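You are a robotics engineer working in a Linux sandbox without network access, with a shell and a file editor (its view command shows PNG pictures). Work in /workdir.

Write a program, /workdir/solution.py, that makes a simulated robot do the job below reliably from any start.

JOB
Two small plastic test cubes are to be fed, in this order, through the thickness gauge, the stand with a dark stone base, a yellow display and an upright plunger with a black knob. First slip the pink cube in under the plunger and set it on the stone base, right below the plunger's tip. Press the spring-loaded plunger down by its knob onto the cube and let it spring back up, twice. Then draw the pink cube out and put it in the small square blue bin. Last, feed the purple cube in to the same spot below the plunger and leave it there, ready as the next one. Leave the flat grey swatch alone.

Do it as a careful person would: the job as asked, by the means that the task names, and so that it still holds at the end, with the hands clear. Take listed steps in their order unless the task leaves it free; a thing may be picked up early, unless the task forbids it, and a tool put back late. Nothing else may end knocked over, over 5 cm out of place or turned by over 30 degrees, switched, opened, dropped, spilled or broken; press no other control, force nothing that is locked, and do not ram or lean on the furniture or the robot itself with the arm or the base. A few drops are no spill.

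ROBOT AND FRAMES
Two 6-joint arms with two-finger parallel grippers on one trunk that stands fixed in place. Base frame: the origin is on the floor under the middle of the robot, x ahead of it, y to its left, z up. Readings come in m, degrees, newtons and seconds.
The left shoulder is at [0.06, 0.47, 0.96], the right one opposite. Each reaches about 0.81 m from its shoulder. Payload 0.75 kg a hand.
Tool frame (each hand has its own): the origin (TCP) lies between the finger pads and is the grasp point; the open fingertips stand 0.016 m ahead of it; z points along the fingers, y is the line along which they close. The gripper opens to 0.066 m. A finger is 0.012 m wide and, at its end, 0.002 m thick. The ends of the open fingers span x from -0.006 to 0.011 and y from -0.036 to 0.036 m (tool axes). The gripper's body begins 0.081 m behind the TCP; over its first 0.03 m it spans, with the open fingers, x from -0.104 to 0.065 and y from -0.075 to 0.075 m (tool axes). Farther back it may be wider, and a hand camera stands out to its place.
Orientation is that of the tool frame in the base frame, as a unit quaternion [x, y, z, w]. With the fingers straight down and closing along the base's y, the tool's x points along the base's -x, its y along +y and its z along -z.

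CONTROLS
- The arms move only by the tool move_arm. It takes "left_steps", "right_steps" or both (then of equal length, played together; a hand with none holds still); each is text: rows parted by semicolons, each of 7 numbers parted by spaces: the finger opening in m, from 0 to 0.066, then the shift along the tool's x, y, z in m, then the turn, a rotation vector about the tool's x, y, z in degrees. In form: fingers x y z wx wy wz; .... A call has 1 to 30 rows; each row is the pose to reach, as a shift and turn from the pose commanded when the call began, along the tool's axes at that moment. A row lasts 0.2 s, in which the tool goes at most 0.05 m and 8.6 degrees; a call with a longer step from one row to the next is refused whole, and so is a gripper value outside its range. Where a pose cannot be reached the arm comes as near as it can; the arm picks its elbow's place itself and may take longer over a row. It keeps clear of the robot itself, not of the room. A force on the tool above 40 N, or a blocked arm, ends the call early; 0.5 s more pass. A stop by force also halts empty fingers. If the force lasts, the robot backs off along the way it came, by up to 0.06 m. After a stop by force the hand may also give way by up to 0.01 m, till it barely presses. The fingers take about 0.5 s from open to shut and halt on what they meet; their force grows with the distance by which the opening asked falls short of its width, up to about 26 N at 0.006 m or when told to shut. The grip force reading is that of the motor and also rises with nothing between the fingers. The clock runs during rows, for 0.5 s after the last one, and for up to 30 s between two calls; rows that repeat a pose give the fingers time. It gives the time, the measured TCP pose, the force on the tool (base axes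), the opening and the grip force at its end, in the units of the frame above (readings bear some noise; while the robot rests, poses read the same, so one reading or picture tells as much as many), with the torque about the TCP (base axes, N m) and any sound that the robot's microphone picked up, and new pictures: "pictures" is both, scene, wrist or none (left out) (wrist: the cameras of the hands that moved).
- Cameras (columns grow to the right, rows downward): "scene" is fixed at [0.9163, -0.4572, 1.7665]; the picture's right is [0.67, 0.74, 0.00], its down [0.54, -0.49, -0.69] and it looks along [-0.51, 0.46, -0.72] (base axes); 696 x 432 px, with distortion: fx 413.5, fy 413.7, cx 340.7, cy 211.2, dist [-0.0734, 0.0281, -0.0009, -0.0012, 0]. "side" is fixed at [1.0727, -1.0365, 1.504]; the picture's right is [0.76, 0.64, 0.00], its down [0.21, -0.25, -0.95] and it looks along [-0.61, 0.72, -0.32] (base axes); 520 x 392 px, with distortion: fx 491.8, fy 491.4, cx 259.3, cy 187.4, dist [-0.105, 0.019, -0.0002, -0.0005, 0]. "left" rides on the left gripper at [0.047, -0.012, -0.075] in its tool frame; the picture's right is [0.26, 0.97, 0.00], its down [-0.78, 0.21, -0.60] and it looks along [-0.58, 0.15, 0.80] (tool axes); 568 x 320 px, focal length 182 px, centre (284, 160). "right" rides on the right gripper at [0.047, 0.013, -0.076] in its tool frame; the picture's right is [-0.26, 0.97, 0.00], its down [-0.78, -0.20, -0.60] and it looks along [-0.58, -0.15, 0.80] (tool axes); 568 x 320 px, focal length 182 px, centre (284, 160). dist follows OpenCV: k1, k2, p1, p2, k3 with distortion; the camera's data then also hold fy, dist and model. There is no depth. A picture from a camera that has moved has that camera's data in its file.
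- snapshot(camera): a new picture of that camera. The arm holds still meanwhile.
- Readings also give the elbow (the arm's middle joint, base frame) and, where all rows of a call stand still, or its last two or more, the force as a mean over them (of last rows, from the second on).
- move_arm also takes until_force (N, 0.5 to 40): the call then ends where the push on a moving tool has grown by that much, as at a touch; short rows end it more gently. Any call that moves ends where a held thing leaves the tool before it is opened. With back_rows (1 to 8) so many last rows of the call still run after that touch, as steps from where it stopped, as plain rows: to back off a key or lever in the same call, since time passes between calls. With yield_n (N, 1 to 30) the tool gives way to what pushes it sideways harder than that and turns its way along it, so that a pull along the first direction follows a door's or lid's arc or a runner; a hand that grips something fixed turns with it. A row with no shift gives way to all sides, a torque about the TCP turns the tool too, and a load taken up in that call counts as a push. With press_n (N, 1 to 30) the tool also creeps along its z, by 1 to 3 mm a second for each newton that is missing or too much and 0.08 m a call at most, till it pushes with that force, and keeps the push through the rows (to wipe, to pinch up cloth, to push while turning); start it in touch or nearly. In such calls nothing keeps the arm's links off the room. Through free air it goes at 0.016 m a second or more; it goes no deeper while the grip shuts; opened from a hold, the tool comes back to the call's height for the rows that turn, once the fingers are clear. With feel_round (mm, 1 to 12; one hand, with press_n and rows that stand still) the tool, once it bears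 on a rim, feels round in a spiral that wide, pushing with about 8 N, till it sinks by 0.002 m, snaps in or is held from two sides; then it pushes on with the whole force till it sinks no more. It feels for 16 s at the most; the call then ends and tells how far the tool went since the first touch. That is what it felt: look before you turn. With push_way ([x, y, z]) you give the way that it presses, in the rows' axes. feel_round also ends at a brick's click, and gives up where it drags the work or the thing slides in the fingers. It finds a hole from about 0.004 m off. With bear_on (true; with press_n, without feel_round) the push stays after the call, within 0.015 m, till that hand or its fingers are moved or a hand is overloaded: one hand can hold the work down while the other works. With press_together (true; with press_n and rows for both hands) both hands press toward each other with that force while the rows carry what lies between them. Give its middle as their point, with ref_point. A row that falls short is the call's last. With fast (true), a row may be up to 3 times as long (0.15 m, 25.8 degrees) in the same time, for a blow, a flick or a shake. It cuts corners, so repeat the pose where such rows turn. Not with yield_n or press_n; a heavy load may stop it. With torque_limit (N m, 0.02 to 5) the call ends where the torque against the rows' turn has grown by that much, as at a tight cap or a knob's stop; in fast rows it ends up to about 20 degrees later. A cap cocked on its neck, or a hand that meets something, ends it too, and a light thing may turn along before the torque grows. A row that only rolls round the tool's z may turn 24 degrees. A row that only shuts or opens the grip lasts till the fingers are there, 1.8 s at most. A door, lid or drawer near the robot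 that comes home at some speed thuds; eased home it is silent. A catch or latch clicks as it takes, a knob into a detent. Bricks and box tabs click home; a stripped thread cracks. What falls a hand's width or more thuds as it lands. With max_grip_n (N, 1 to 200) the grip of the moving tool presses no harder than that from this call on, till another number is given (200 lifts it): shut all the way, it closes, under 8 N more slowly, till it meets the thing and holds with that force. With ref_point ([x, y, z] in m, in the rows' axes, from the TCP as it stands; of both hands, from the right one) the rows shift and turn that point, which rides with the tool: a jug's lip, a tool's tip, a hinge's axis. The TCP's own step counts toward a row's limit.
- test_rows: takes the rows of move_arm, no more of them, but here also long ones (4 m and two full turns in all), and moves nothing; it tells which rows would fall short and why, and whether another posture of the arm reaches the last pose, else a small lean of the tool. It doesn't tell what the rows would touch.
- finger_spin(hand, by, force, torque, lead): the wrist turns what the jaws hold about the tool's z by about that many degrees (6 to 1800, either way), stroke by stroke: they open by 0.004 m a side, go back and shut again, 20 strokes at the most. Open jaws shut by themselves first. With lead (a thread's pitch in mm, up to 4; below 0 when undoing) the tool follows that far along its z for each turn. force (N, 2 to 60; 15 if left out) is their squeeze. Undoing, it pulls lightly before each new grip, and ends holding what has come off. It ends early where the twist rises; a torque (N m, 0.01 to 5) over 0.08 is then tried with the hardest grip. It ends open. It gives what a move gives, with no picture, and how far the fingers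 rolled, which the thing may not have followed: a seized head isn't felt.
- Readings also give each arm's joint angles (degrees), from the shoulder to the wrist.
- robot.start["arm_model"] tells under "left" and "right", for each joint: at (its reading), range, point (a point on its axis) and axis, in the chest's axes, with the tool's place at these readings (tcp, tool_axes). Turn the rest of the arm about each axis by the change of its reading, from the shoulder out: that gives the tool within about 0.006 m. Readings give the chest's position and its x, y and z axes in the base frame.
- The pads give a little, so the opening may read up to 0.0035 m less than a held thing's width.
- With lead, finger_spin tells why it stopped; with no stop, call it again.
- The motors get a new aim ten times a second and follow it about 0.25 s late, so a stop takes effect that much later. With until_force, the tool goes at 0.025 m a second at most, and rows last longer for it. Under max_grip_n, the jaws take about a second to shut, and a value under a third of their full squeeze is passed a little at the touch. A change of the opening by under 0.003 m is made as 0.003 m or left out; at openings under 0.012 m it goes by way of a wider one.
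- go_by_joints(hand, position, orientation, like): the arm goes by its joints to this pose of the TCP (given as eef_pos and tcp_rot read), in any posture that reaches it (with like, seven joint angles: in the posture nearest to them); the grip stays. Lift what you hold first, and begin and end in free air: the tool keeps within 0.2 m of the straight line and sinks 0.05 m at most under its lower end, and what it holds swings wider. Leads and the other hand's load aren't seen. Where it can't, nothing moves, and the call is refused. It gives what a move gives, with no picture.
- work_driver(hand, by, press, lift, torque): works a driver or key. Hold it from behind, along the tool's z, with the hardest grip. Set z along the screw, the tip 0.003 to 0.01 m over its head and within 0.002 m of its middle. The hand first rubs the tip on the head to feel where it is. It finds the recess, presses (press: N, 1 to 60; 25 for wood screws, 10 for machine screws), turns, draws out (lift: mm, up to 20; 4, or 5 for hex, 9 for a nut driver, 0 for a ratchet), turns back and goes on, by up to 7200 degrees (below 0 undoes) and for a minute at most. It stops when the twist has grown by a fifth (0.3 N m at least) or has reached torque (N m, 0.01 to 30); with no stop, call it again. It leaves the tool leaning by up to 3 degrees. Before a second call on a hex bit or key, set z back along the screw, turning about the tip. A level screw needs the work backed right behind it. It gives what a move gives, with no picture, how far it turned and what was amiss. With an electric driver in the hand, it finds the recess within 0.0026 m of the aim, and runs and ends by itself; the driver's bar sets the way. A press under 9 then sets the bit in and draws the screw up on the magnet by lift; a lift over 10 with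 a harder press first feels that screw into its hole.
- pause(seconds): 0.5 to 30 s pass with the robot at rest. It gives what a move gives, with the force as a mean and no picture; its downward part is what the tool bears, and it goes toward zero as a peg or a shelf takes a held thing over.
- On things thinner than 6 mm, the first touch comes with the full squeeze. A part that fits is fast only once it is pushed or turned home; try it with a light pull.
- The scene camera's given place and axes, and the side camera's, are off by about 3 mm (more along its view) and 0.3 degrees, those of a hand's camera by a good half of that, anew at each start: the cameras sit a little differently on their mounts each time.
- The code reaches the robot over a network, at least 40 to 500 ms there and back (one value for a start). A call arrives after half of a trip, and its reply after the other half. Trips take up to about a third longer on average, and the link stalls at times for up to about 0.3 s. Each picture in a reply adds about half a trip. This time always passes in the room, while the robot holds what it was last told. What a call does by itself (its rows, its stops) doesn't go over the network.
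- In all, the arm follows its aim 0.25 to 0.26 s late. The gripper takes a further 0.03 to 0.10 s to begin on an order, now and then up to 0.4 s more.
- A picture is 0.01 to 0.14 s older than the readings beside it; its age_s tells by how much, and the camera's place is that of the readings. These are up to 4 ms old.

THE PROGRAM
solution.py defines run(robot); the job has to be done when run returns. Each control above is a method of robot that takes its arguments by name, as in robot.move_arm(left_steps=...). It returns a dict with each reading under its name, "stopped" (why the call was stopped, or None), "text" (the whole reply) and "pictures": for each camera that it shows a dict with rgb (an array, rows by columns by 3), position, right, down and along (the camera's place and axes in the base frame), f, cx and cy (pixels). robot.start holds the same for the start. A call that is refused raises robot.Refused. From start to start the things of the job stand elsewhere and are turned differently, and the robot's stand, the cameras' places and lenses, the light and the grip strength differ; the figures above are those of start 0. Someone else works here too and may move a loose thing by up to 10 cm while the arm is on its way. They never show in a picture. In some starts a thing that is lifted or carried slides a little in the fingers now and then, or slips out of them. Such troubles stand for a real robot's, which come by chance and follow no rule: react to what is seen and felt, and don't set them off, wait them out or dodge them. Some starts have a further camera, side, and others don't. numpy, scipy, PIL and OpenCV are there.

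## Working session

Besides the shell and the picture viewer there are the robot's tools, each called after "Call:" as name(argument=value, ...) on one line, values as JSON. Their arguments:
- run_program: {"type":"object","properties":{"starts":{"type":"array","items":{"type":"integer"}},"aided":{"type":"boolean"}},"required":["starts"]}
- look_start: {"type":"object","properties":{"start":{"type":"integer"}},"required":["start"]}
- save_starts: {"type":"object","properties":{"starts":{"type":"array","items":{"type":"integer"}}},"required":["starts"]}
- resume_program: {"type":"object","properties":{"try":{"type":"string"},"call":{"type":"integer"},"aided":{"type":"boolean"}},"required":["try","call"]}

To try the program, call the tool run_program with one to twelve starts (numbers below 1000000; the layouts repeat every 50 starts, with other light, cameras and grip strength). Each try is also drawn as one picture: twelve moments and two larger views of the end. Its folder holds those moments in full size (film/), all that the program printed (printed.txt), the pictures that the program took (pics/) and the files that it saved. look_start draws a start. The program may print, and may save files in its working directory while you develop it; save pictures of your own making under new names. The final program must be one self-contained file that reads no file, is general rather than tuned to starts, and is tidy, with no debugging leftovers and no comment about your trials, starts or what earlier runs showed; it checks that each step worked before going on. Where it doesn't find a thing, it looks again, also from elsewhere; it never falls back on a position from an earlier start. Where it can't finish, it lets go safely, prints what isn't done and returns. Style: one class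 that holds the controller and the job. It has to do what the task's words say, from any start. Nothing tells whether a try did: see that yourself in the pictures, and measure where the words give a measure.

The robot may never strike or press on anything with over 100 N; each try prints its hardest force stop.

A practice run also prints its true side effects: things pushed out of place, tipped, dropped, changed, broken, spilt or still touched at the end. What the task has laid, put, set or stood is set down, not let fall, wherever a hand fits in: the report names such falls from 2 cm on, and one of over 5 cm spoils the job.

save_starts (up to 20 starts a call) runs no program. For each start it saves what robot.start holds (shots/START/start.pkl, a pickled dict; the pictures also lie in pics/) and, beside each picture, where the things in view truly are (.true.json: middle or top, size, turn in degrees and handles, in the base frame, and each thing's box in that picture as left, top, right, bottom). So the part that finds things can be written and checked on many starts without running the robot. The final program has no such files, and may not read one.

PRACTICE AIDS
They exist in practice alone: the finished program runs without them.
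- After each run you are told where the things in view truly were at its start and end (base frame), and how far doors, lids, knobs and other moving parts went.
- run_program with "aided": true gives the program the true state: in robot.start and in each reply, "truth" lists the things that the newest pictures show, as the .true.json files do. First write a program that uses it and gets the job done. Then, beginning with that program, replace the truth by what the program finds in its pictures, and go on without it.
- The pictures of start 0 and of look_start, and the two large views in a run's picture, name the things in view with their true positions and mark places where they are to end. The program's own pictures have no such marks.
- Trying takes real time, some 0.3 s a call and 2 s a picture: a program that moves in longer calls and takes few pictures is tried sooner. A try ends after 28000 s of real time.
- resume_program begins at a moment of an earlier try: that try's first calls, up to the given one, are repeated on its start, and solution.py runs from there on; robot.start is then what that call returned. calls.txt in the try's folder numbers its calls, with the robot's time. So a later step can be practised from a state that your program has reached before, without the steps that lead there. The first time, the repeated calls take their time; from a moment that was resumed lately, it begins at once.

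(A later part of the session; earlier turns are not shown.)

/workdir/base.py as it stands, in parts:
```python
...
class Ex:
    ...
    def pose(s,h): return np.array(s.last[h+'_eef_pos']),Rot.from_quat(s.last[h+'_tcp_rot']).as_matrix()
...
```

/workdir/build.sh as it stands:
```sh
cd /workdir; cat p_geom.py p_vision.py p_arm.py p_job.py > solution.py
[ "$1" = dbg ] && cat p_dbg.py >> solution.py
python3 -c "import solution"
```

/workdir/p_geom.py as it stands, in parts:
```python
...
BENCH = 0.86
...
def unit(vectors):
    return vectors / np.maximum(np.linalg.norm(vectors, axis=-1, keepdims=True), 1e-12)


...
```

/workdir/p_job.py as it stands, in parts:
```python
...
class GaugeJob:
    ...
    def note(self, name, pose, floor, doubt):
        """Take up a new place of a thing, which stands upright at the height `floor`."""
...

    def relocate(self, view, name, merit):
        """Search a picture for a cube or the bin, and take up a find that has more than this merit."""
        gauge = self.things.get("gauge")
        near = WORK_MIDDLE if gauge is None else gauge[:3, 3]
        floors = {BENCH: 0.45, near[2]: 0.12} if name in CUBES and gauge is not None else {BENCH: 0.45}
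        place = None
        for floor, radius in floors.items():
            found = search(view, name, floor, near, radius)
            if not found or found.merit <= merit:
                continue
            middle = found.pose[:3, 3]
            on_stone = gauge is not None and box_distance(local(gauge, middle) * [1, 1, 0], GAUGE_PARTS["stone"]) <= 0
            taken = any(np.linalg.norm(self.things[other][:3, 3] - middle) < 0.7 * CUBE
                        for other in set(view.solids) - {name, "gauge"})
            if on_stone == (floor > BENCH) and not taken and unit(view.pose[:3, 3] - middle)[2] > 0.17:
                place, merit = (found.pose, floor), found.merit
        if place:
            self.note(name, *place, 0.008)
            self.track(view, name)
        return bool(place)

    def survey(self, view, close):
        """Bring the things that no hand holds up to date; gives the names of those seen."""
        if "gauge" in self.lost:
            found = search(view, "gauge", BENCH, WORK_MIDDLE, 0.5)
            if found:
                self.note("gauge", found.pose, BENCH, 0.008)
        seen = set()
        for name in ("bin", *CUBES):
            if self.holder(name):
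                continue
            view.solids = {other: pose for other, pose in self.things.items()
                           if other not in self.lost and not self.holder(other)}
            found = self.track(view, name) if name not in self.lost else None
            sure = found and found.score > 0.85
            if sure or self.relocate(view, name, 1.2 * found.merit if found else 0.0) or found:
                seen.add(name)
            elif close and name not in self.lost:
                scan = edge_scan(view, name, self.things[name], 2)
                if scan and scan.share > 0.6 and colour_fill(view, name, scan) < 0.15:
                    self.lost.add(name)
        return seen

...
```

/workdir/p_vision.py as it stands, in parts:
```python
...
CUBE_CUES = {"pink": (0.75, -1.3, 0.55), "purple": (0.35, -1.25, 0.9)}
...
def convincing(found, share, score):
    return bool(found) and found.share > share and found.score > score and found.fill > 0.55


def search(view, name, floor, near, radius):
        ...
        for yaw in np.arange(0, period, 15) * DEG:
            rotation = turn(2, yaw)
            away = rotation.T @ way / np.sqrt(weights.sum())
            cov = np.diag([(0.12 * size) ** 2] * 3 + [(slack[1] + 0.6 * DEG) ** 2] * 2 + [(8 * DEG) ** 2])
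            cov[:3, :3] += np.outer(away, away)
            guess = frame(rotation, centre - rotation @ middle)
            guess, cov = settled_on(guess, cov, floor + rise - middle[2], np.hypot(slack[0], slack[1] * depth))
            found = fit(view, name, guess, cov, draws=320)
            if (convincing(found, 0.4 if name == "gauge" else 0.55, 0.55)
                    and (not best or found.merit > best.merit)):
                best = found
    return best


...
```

```bash
cd /workdir && awk '/def grasp_way/{f=1} f' p_job.py; cat p_dbg.py
```

```text
    def grasp_way(self, hands, name, cube, rough=False):
        """The best way to take a cube at that pose by two of its faces, or None.

        A rough way may be steep, askew or off centre; the closing fingers then turn or drag the cube.
        """
        pitches = degrees(22, 19, 25, 30, 36, 45) if self.on_stone(cube) else degrees(35, 39, 44, 50, 57)
        face, skew, pitch = choices(np.arange(4) * np.pi / 2, np.arange(-44, 45, 4) * DEG,
                                    np.r_[pitches, degrees(62, 74, 86) if rough else []])
        rotations = pointing(heading(cube) + face + skew, pitch)
        costs = np.where(rough | (np.abs(skew) < 13 * DEG), 7 * np.abs(skew) + 6 * np.abs(pitch - pitches[0]), np.inf)
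        best = None
        for opening, aside, ahead, extra in GRIPS if rough else GRIPS[:2]:
            point = GRIP_POINT + [0.0, aside, ahead]
            dragged = local(self.things["gauge"], cube[:3, 3] - aside * rotations[..., 1]) * [1, 1, 0] - 0.01 * UP
            falls = aside and self.on_stone(cube) and box_distance(dragged, GAUGE_PARTS["stone"]) > -0.004
            if not best or extra < best.cost:
                way = self.choose(hands, self.grasp_poses(rotations, point, cube),
                                  np.where(falls, np.inf, costs + extra), (opening, CUBE), ignore=(name,))
                if way and (not best or way.cost < best.cost):
                    best, way.point, way.opening = way, point, opening
        return best

    def pick(self, hand, name, rough):
        """Take a cube between the fingertips and lift it clear."""
        arm = self.arms[hand]
        self.calibrate(hand)
        for _ in range(5):
            way = self.grasp_way([hand], name, self.things[name], rough)
            if not way:
                return
            self.set_fingers(hand, way.opening)
            self.travel(hand, way.poses[0])
            if self.unmoved(hand, name, 0.012):
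                arm.exit = (way.poses[3, 2, 3] + 0.01, way.poses[0])
                self.settle(hand, self.grasp_poses(way.rotation, way.point, self.things[name])[2], 0.003)
                if self.unmoved(hand, name, 0.006):
                    break
                self.withdraw(hand)
            if name not in self.seen:
                arm.snags.append(self.joints(hand))
                self.inspect([hand], name)
        else:
            raise RuntimeError(f"{TITLES[name]} doesn't stay in place")
        self.settle(hand, self.grasp_poses(way.rotation, way.point, self.things[name])[3], 0.0016)
        self.set_fingers(hand, SHUT)
        if not 0.7 * CUBE < self.reading[hand + "_gripper_width"] < (1.5 if rough else 1.15) * CUBE:
            self.set_fingers(hand, way.opening)
            arm.snags.append(self.joints(hand))
            self.lost.add(name)
            raise RuntimeError(f"the fingers got no square hold of {TITLES[name]}")
        tool, raised = self.tool(hand), self.on_stone(self.things[name])
        upright = turn(2, np.arctan2(tool[1, 2], tool[0, 2]))
        arm.cube, arm.held = name, np.linalg.inv(tool) @ frame(upright, self.things[name][:3, 3])
        arm.held[1, 3] = 0.0
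        if not raised:
            arm.exit = (tool[2, 3], shifted(tool, 0.03 * UP))
        self.withdraw(hand)
        self.look(hand)

    def fetch(self, name, delivery):
        """Get a cube into a hand for which `delivery` finds a way, by way of the bench if need be."""
        for _ in range(4):
            for hand, arm in self.arms.items():
                if arm.cube == name and delivery([hand], arm.held):
                    return hand
                self.set_aside(hand)
            self.find(name)
            cube = self.things[name]
            hold = frame(pointing(0, (22 if self.on_stone(cube) else 35) * DEG).T, GRIP_POINT)
            costs = {way.hand: way.cost for hand in HANDS if (way := delivery([hand], hold))}
            able = [hand for hand in costs if costs[hand] < min(costs.values()) + 4]
            if not able:
                break
            if way := self.grasp_way(able, name, cube):
                self.pick(way.hand, name, rough=False)
            elif way := self.grasp_way(HANDS, name, cube, rough=True):
                self.pick(way.hand, name, rough=True)
                self.set_aside(way.hand)
            else:
                self.inspect(self.nearest_hands(), name)
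        raise RuntimeError(f"no hand can take {TITLES[name]} where it has to go")

    def set_down(self, hand, pose, floor, opening):
        """Lower the held cube from just above `pose` until the arm no longer sinks, and let go."""
        self.glide(hand, shifted(pose, 0.001 * UP), pace=0.003)
        for _ in range(6):
            height = (self.tool(hand) - pose)[2, 3]
            self.push(hand, shifted(pose, (height - 0.003) * UP))
            miss = (self.tool(hand) - pose)[:3, 3]
            stalled = height - miss[2] < 0.0008 and miss[2] < 0.002
            if (stalled and np.hypot(*miss[:2]) < 0.0015) or miss[2] < -0.006:
                break
        self.let_go(hand, floor, opening)

    def let_go(self, hand, floor, opening):
        arm = self.arms[hand]
        name, cube = arm.cube, self.tool(hand) @ arm.held
        arm.cube, arm.held = None, None
        self.note(name, cube, floor, 0.004)
        self.set_fingers(hand, opening)
        self.withdraw(hand)

    def set_aside(self, hand):
        """Set what a hand holds down on a free spot between places where things have stood."""
        arm = self.arms[hand]
        if not arm.cube:
            return
        ground = [pose[:3, 3] * [1, 1, 0] + BENCH * UP for pose in self.first_places.values()]
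        spots = np.array([(1 - share) * a + share * b for a, b in combinations(ground, 2)
                          for share in (0.15, 0.35, 0.65, 0.85)])
        azimuth, pitch, index = choices(np.arange(-120, 121, 15) * DEG, degrees(33, 42, 52, 64, 78), range(len(spots)))
        rotations, spots = pointing(azimuth, pitch), spots[index.astype(int)]
        ways = line_of_approach(resting_pose(rotations, arm.held, spots), ((0.03, 0.05), (0, 0.02), (0, 0.005), (0, 0)))
        reach = np.max([np.linalg.norm(spots - other.shoulder, axis=1) for other in self.arms.values()], axis=0)
        choice = self.choose([hand], ways, 2 * tilt_cost(rotations, arm.held) + 15 * reach, WIDE, arm.held, wanted=0.02)
        if not choice:
            raise RuntimeError(f"there is no free spot for {TITLES[arm.cube]}")
        far, near, above, rest = choice.poses
        self.travel(hand, far)
        arm.exit = (near[2, 3], far)
        self.glide(hand, near)
        self.settle(hand, above, 0.003)
        self.set_down(hand, rest, BENCH, AJAR)

    # ---- the gauge

    def feed_poses(self, rotation, held):
        return line_of_approach(resting_pose(rotation, held, self.things["gauge"][:3, 3]),
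                                ((0.1, 0.02), (0.07, 0.017), (0.04, 0.013), (0, 0.008), (0, 0)))

    def feed_way(self, hands, held, taker=None):
        """The best way to set a held cube under the plunger, or None.

        The cube is, if possible, turned so that the hand `taker` can draw it out again.
        """
        gauge = self.things["gauge"]
        turned, pitch = choices(np.arange(-100, 101, 5), np.arange(18, 33, 2) * DEG)
        rotations = pointing(heading(gauge) + turned * DEG, pitch)
        costs = 0.6 * np.abs(turned) * DEG + 4 * np.abs(pitch - 23 * DEG) + tilt_cost(rotations, held)
        for angle in range(0, 90, 10) if taker else ():
            if not self.grasp_way([taker], "pink", gauge @ frame(turn(2, angle * DEG), CUBE / 2 * UP)):
                costs += 3.0 * (np.abs((turned - angle + 45) % 90 - 45) < 11)
        return self.choose(hands, self.feed_poses(rotations, held), costs, AJAR, held, ignore=(self.fed,))

    def feed(self, name):
        """Pick a cube up, slip it in under the plunger and set it down there."""
        self.fed = name
        hand = self.fetch(name, self.feed_way)
        arm = self.arms[hand]
        binning = name == "pink" and "bin" in self.things and self.bin_way(HANDS, arm.held)
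        for _ in range(4):
            way = self.feed_way([hand], arm.held, binning and binning.hand)
            if not way:
                raise RuntimeError("there is no way in under the plunger")
            rotation = way.rotation
            self.travel(hand, self.feed_poses(rotation, arm.held)[0])
            if self.unmoved(hand, "gauge", 0.008):
                poses = self.feed_poses(rotation, arm.held)
                arm.exit = (poses[3, 2, 3], poses[0])
                self.glide(hand, poses[2])
                if self.unmoved(hand, "gauge", 0.004):
                    break
                self.withdraw(hand)
            arm.snags.append(self.joints(hand))
            self.sight_gauge(hand)
        else:
            raise RuntimeError("the gauge doesn't stay in place")
        self.settle(hand, self.feed_poses(rotation, arm.held)[3], 0.002)
        self.look(hand)
        rest = self.feed_poses(rotation, arm.held)[4]
        self.settle(hand, shifted(rest, 0.005 * UP), 0.001)
        self.set_down(hand, rest, self.things["gauge"][2, 3], AJAR)

    def off_spot(self, name):
        """How far a cube is seen to rest from the spot below the plunger's tip."""
        hands = self.nearest_hands()
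        self.inspect(hands, name)
        if "gauge" not in self.seen:
            self.sight_gauge(hands[0])
        cube = self.things[name]
        return np.hypot(*local(self.things["gauge"], cube[:3, 3])[:2]) if self.on_stone(cube) else np.inf

    def put_under_plunger(self, name, tolerance=ON_SPOT):
        """See to it that a cube rests on the stone, right below the plunger's tip."""
        if self.fed != name or self.holder(name) or self.off_spot(name) > tolerance:
            self.feed(name)
            if self.off_spot(name) > ON_SPOT:
                raise RuntimeError(f"{TITLES[name]} isn't right below the tip")

    def knob_pose(self, rotation, depth):
        return holding_at(rotation, PRESS_POINT, placed(self.things["gauge"], [[0, 0, KNOB_TOP - depth]])[0])

    def press_way(self, hands):
        """Hand, and its pose before the knob."""
        turned, pitch = choices(np.arange(-120, 121, 5) * DEG, degrees(17, 20, 24, 28))
        rotations = pointing(heading(self.things["gauge"]) + turned, pitch)
        ways = line_of_approach(self.knob_pose(rotations, 0.0), ((0.06, 0.024), (0, 0.014), (0, -STROKE)))
        costs = 0.2 * np.abs(turned) + 3 * np.abs(pitch - 22 * DEG)
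        choice = self.choose(hands, ways, costs, SHUT, ignore=("knob", "plunger"), wanted=0.02, least=0.008)
        if not choice:
            raise RuntimeError("no hand can get at the knob")
        return choice.hand, choice.poses[0]

    def knob_is_up(self, hand):
        """Look from before the knob, and then from elsewhere, whether the plunger stands up."""
        cov = variances(0.002, 0.002, 0.002, *degrees(0.1, 0.1, 0.1))
        knob = placed(self.things["gauge"], [[0, 0, KNOB_TOP]])[0]
        views = chain([self.look(hand)], self.views_of([hand], knob, 55 * DEG, 0.18))
        return any(convincing(fit(view, "knob", self.things["gauge"], cov), 0.5, 0.5) for view in views)

    def press(self):
        """Press the plunger down till it stops on the cube, and let it spring back up."""
        hand = self.press_way(HANDS)[0]
        self.calibrate(hand)
        far = self.press_way([hand])[1]
        rotation = far[:3, :3]

        def depth():
            return KNOB_TOP - local(self.things["gauge"], placed(self.tool(hand), [PRESS_POINT]))[0, 2]

        self.travel(hand, far)
        if not self.unmoved(hand, "gauge", 0.008):
            self.sight_gauge(hand)
            self.travel(hand, far := self.press_way([hand])[1])
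            rotation = far[:3, :3]
        self.set_fingers(hand, SHUT)
        self.arms[hand].exit = (self.knob_pose(rotation, -0.018)[2, 3], far)
        self.settle(hand, self.knob_pose(rotation, -0.014), 0.003)
        self.settle(hand, self.knob_pose(rotation, -0.006), 0.002)
        depths, stalled = [depth()], False
        while not stalled and len(depths) < 32 and depths[-1] < STROKE + 0.01:
            self.push(hand, self.knob_pose(rotation, depths[-1] + 0.006))
            depths.append(depth())
            stalled = len(depths) > 4 and depths[-1] > STROKE - 0.008 and depths[-1] - depths[-5] < 0.0025
        self.presses += stalled
        self.withdraw(hand)
        if not stalled:
            self.arms[hand].snags.append(self.joints(hand))
            self.sight_gauge(hand)
            raise RuntimeError("the plunger didn't come to a stop on the cube")

    def measure(self, count):
        """See to it that the plunger has been pressed onto the pink cube so often and is back up."""
        if self.presses < count:
            self.put_under_plunger("pink", 1.4 * ON_SPOT)
            self.press()
        if not self.knob_is_up(self.nearest_hands()[0]):
            raise RuntimeError("the plunger isn't seen to have sprung back")

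    # ---- the bin

    def bin_way(self, hands, held):
        """The best way to bring a held cube down in the bin, as low as the rim lets the hand; or None."""
        tray, shifts = self.things["bin"], np.linspace(-0.02, 0.02, 5)
        azimuth, pitch, x, y = choices(np.arange(-130, 131, 7.5) * DEG, np.arange(20, 69, 4) * DEG, shifts, shifts)
        rests = resting_pose(pointing(azimuth, pitch), held, placed(tray, np.c_[x, y, np.full(len(x), BIN_FLOOR)]))
        near = np.any([np.linalg.norm(rests[:, :3, 3] - self.arms[hand].tool * rests[:, :3, 2]
                                      - self.arms[hand].shoulder, axis=1) < 0.61 for hand in hands], axis=0)
        rests, shell = rests[near], hand_points(LOOSE, held)
        points = placed(np.linalg.inv(tray) @ rests, shell[(shell[:, 0] > -0.02) & (shell[:, 2] > -0.1)])
        over_wall = np.abs(np.abs(points[..., :2]).max(axis=2) - BIN_HALF + BIN_WALL / 2) < BIN_WALL / 2 + 0.006
        lifts = np.where(over_wall, BIN_HEIGHT + 0.004 - points[..., 2], 0.0).max(axis=1).clip(0)
        rests, rise = shifted(rests, lifts[:, None] * UP), (BIN_HEIGHT + 0.008 - lifts)[:, None] * UP
        costs = (np.interp(lifts, (0.0, 0.015, 0.033, 0.044), (0.0, 1.8, 6.7, 14.0), right=np.inf)
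                 + (40 * np.hypot(x, y) + 2 * np.abs(pitch - 52 * DEG))[near])
        for back in (0.07, 0.0):
            above = shifted(rests, rise)
            far = shifted(above, 0.005 * UP - back * level_ahead(rests))
            ways = np.stack([far, shifted(above, (far - above)[:, :3, 3] / 2), above, rests], axis=1)
            way = self.choose(hands, ways, costs, LOOSE, held, ignore=("pink", "bin"), wanted=0.012, least=0.005)
            if way and self.clearance(way.hand, inverse(self.arms[way.hand], way.poses[:3]), LOOSE, held,
                                      ("pink",)).min() > 0.003:
                way.lift = lifts[way.index]
                return way
        return None

    def discard(self):
        """Draw the pink cube out and set it down in the bin."""
        self.find("bin")
        if "pink" in self.lost and self.pink_in_bin():
            return
        if not self.holder("pink"):
            self.inspect(self.nearest_hands(), "pink")
        hand = self.fetch("pink", self.bin_way)
        arm = self.arms[hand]
        for _ in range(4):
            self.find("bin")
            tray, held, way = self.things["bin"], arm.held, self.bin_way([hand], arm.held)
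            if not way:
                raise RuntimeError("there is no way into the bin")
            self.travel(hand, way.poses[0])
            self.look(hand)
            seen = "bin" in self.seen
            if self.still_at("bin", tray, 0.008):
                arm.exit = (way.poses[2, 2, 3], way.poses[0])
                self.settle(hand, way.poses[2], 0.004)
                self.look(hand)
                seen |= "bin" in self.seen
                slide = np.linalg.norm((arm.held - held)[:3, 3])
                if seen and self.still_at("bin", tray, 0.008) and slide < 0.004:
                    break
                self.withdraw(hand)
            if not seen:
                self.inspect([hand], "bin")
        else:
            raise RuntimeError("the bin doesn't stay in place")
        rest = shifted(way.poses[3], (self.things["bin"] - tray)[:3, 3])
        self.settle(hand, shifted(rest, 0.012 * UP), 0.002)
        if way.lift > 0.002:
            self.settle(hand, rest, 0.002)
            self.let_go(hand, BENCH + BIN_FLOOR, LOOSE)
        else:
            self.set_down(hand, rest, BENCH + BIN_FLOOR, LOOSE)
        self.lost.add("pink")
        if not self.pink_in_bin():
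            raise RuntimeError("the pink cube isn't seen in the bin")

    def pink_in_bin(self):
        """Look into the bin for the pink cube."""
        hands = self.nearest_hands()
        for view in chain(map(self.look, hands[:1]), self.views_of(hands, self.things["bin"][:3, 3], 70 * DEG, 0.2),
                          map(self.look, self.fixed_cameras)):
            tray, eye = self.things["bin"], view.pose[:3, 3]
            for pixel, _ in blobs(view, "pink"):
                way = ray(view, pixel)
                place = local(tray, eye + way * (tray[2, 3] + CUBE - eye[2]) / way[2])
                if np.abs(place[:2]).max() < BIN_HALF - BIN_WALL:
                    return True
        return False

    # ---- the whole job

    def leave_ready(self):
        """Put the purple cube under the plunger, take the hands clear and see that it has stayed there."""
        self.put_under_plunger("purple")
        before = self.things["purple"]
        for hand in HANDS:
            self.park(hand)
        for camera in self.fixed_cameras:
            self.look(camera)
        if np.linalg.norm((self.things["purple"] - before)[:3, 3]) > 0.012:
            raise RuntimeError("the purple cube has been moved")

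    def attempt(self, title, action, tries):
        """Try an action till it works, getting the hands out of tight places first; tells whether it did."""
        for _ in range(tries):
            try:
                for hand in HANDS:
                    self.withdraw(hand)
                action()
                return True
            except (RuntimeError, self.robot.Refused) as trouble:
                print(f"{title}: {trouble}")
        return False

    def step(self, action, *arguments):
        self.look(self.fixed_cameras[0])
        self.find("gauge")
        action(*arguments)

    def run(self):
        for camera in self.fixed_cameras:
            self.survey(make_view(self.robot.start["pictures"][camera]), close=False)
        steps = [("set the pink cube under the plunger", self.put_under_plunger, "pink"),
                 ("press the plunger once", self.measure, 1),
                 ("press the plunger a second time", self.measure, 2),
                 ("put the pink cube in the bin", self.discard),
                 ("set the purple cube under the plunger", self.leave_ready)]
        while steps and self.attempt(steps[0][0], partial(self.step, *steps[0][1:]), ATTEMPTS):
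            print("done:", steps.pop(0)[0])
        for hand in HANDS:
            self.attempt("let go", partial(self.set_aside, hand), 3)
            self.attempt("take the hand clear", partial(self.park, hand), 3)
        for step in steps:
            print("not done:", step[0])


def run(robot):
    GaugeJob(robot).run()


# ---- development only
import pickle, traceback, builtins, time as _time
_LOG=[]; _TXT=[]
def _f(v,k=1000,n=1): return (np.round(np.array(v)*k,n) if n else np.round(np.array(v)*k).astype(int)).tolist()
def _p(*a): _TXT.append(' '.join(map(str,a)))
def print(*a):
    _p('##',*a)
    if not str(a[0]).startswith('done'): builtins.print(*a)
class Dbg(GaugeJob):
    def t(s): return f"[{s.reading['time']:.0f}]"
    def look(s,camera):
        lost=set(s.lost); t0=_time.process_time()
        v=super().look(camera); seen=s.seen
        o=f"{s.t()} look {camera} ({_time.process_time()-t0:.1f}s) "
        for n in sorted(seen):
            if s.holder(n):
                h=s.arms[camera].held; o+=f"held {_f(h[:3,3])} p{np.degrees(np.arctan2(h[0,0],h[2,0])):.0f} "
            else: o+=f"{n} {_f(s.things[n][:3,3])}/{heading(s.things[n])/DEG:.0f} "
        if s.lost-lost: o+=f"LOST {s.lost-lost} "
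        if camera in HANDS: o+=f"err {_f(s.arms[camera].errors[:6],1/DEG)} {_f(s.arms[camera].errors[6:])}"
        _p(o)
        _LOG.append(dict(cam=camera,t=s.reading['time'],rgb=v.rgb.astype('u1'),pose=v.pose.copy(),lens=v.lens,dist=v.dist,blind=v.blind,things=dict(s.things),seen=seen,
            held=(s.arms[camera].cube,s.tool(camera)@s.arms[camera].held) if camera in HANDS and s.arms[camera].held is not None else None,tool=s.tool(camera) if camera in HANDS else None))
        return v
    def travel(s,hand,goal):
        _p(f"{s.t()} travel {hand} {_f(goal[:3,3],n=0)} az {np.degrees(np.arctan2(goal[1,2],goal[0,2])):.0f} pitch {-np.degrees(np.arcsin(goal[2,2])):.0f} q {_f(inverse(s.arms[hand],goal),1/DEG,0)}")
        super().travel(hand,goal)
    def glide(s,hand,*poses,**k):
        super().glide(hand,*poses,**k)
        _p(f"   glide {_f(poses[-1][:3,3])} miss {_f((s.tool(hand)-poses[-1])[:3,3])} F {s.reading[hand+'_wrist_force']} w {s.reading[hand+'_gripper_width']}")
    def push(s,hand,pose):
        super().push(hand,pose)
        _p(f"   push at {_f(s.tool(hand)[:3,3])} miss {_f((s.tool(hand)-pose)[:3,3])} F {s.reading[hand+'_wrist_force']}")
    def send(s,hand,*a,**k):
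        try: super().send(hand,*a,**k)
        finally:
            if s.reading.get('stopped') or 'sound' in s.reading.get('text',''): _p('   TEXT',s.reading['text'][:400].replace('\n',' | '))
    def off_spot(s,name):
        m=super().off_spot(name); _p(f"## off_spot {name} {m*1000:.1f}",_f(local(s.things['gauge'],s.things[name][:3,3]))); return m
    def bin_way(s,hands,held):
        t0=_time.process_time(); w=super().bin_way(hands,held); _p(f"   bin_way {hands} {w and (w.hand,_f(w.lift),round(w.cost,1))} {_time.process_time()-t0:.1f}s"); return w
    def set_aside(s,hand):
        if s.arms[hand].cube: _p('## set aside',hand)
        super().set_aside(hand)
def run(robot):
    try: Dbg(robot).run()
    except Exception: print(traceback.format_exc())
    finally: pickle.dump(_LOG,open('log.pkl','wb')); open('dbg.txt','w').write('\n'.join(_TXT)+'\n')
```

```bash
cd /workdir && python3 - <<'E'
import re
s=open('p_vision.py').read()
old='''            if (convincing(found, 0.4 if name == "gauge" else 0.55, 0.55)
                    and (not best or found.merit > best.merit)):
'''
new='''            if (convincing(found, 0.4 if name == "gauge" else 0.55, 0.75 if name in CUBE_CUES else 0.55)
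                    and (not best or found.merit > best.merit)):
'''
assert old in s
open('p_vision.py','w').write(s.replace(old,new))
s=open('p_job.py').read()
old='''    def relocate(self, view, name, merit):
        """Search a picture for a cube or the bin, and take up a find that has more than this merit."""
'''
new='''    def relocate(self, view, name, merit, close):
        """Search a picture for a cube or the bin, and take up a find that has more than this merit.

        A picture that isn't `close` is believed only on large moves.
        """
'''
assert old in s; s=s.replace(old,new)
old='''            if on_stone == (floor > BENCH) and not taken and unit(view.pose[:3, 3] - middle)[2] > 0.17:
                place, merit = (found.pose, floor), found.merit
        if place:
            self.note(name, *place, 0.008)
'''
new='''            if on_stone == (floor > BENCH) and not taken and unit(view.pose[:3, 3] - middle)[2] > 0.2:
                place, merit = (found.pose, floor), found.merit
        if place and (close or name in self.lost or np.linalg.norm((place[0] - self.things[name])[:3, 3]) > 0.025):
            self.note(name, *place, 0.008)
'''
assert old in s; s=s.replace(old,new)
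old='''self.relocate(view, name, 1.2 * found.merit if found else 0.0) or found'''
new='''self.relocate(view, name, 1.2 * found.merit if found else 0.0, close) or found'''
assert old in s; s=s.replace(old,new)
open('p_job.py','w').write(s)
E
sh build.sh dbg; cat ff.sh; cat sm.py; ls; nproc
```

```text
# usage: ff.sh mode seed
export OMP_NUM_THREADS=1
timeout 560 python3 fake.py $1 "range(0,50,2)" $2 > w/f1.txt 2>&1 &
timeout 560 python3 fake.py $1 "range(1,50,2)" $2 > w/f2.txt 2>&1; wait
cat w/f1.txt w/f2.txt | sort -n > w/f_$1.txt; echo "$1: ok $(grep -c ' ok ' w/f_$1.txt) of $(wc -l < w/f_$1.txt)"
import sys,re,glob,numpy as np
for d in sorted(glob.glob(f'runs/{sys.argv[1]}_start*'),key=lambda s:int(s.split('start')[1])):
    L=open(d+'/dbg.txt').read().split('\n'); o=[]; last={}; F=0; t='0'; held=None
    for l in L:
        m=re.match(r'\[(\d+)\]',l)
        if m: t=m.group(1)
        m=re.search(r' F \[(.*?)\]',l)
        if m: F=max(F,np.linalg.norm(eval(m.group(1))))
        if ' look ' in l:
            h=re.search(r'held \[(.*?)\] p(-?\d+)',l)
            if h:
                v=np.array(eval(h.group(1))); 
                if held is not None and (np.linalg.norm(v-held[0])>2.5 or abs(int(h.group(2))-held[1])>6): o.append(f'slide{(v-held[0]).round().tolist()}/{int(h.group(2))-held[1]}@{t}')
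                held=(v,int(h.group(2))); last['H']=1
            for n,p in re.findall(r'(pink|purple|bin|gauge) \[(.*?)\]',l):
                p=np.array(eval(p))
                if n in last and np.linalg.norm(p-last[n])>15 and not (n!='bin' and n!='gauge' and last.get('H')): o.append(f'MOVED-{n}{(p-last[n]).round().astype(int).tolist()}@{t}')
                last[n]=p
            if not h and 'scene' not in l and 'side' not in l and last.get('H') and held is not None and 'w 0.01' not in prev: last.pop('H'); held=None
            if 'LOST' in l: o.append('LOST'+re.search(r"LOST \{(.*?)\}",l).group(1)+'@'+t)
        if ' w 0.' in l: prev=l
        if l.startswith('## off_spot'): o.append(l.split()[2][:2]+l.split()[3])
        elif l.startswith('## done'): o.append('|')
        elif l.startswith('##'): o.append('<'+l[3:].split(': ',1)[-1][:45]+'@'+t+'>')
        elif 'TEXT' in l: o.append('TEXT@'+t)
        elif 'bin_way' in l: lift=re.search(r"\('(\w)\w+', ([\d.]+)",l)
    print(d.split('/')[1],f'F{F:.0f}',lift and lift.groups(),' '.join(o))
base.py
binx.py
build.sh
calib.py
cam.py
colstat.py
crops.py
fake.py
ff.sh
fit0.py
hc.py
joined
kin.py
mont.py
msk.py
old
ov.py
p_arm.py
p_dbg.py
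p_geom.py
p_job.py
p_vision.py
pics
runs
shots
sm.py
solution.py
start0
summ.py
t1.py
t2.py
t3.py
t4.py
t5.py
t6.py
tv.py
tv2.py
vis.py
w
zc.py
2
```

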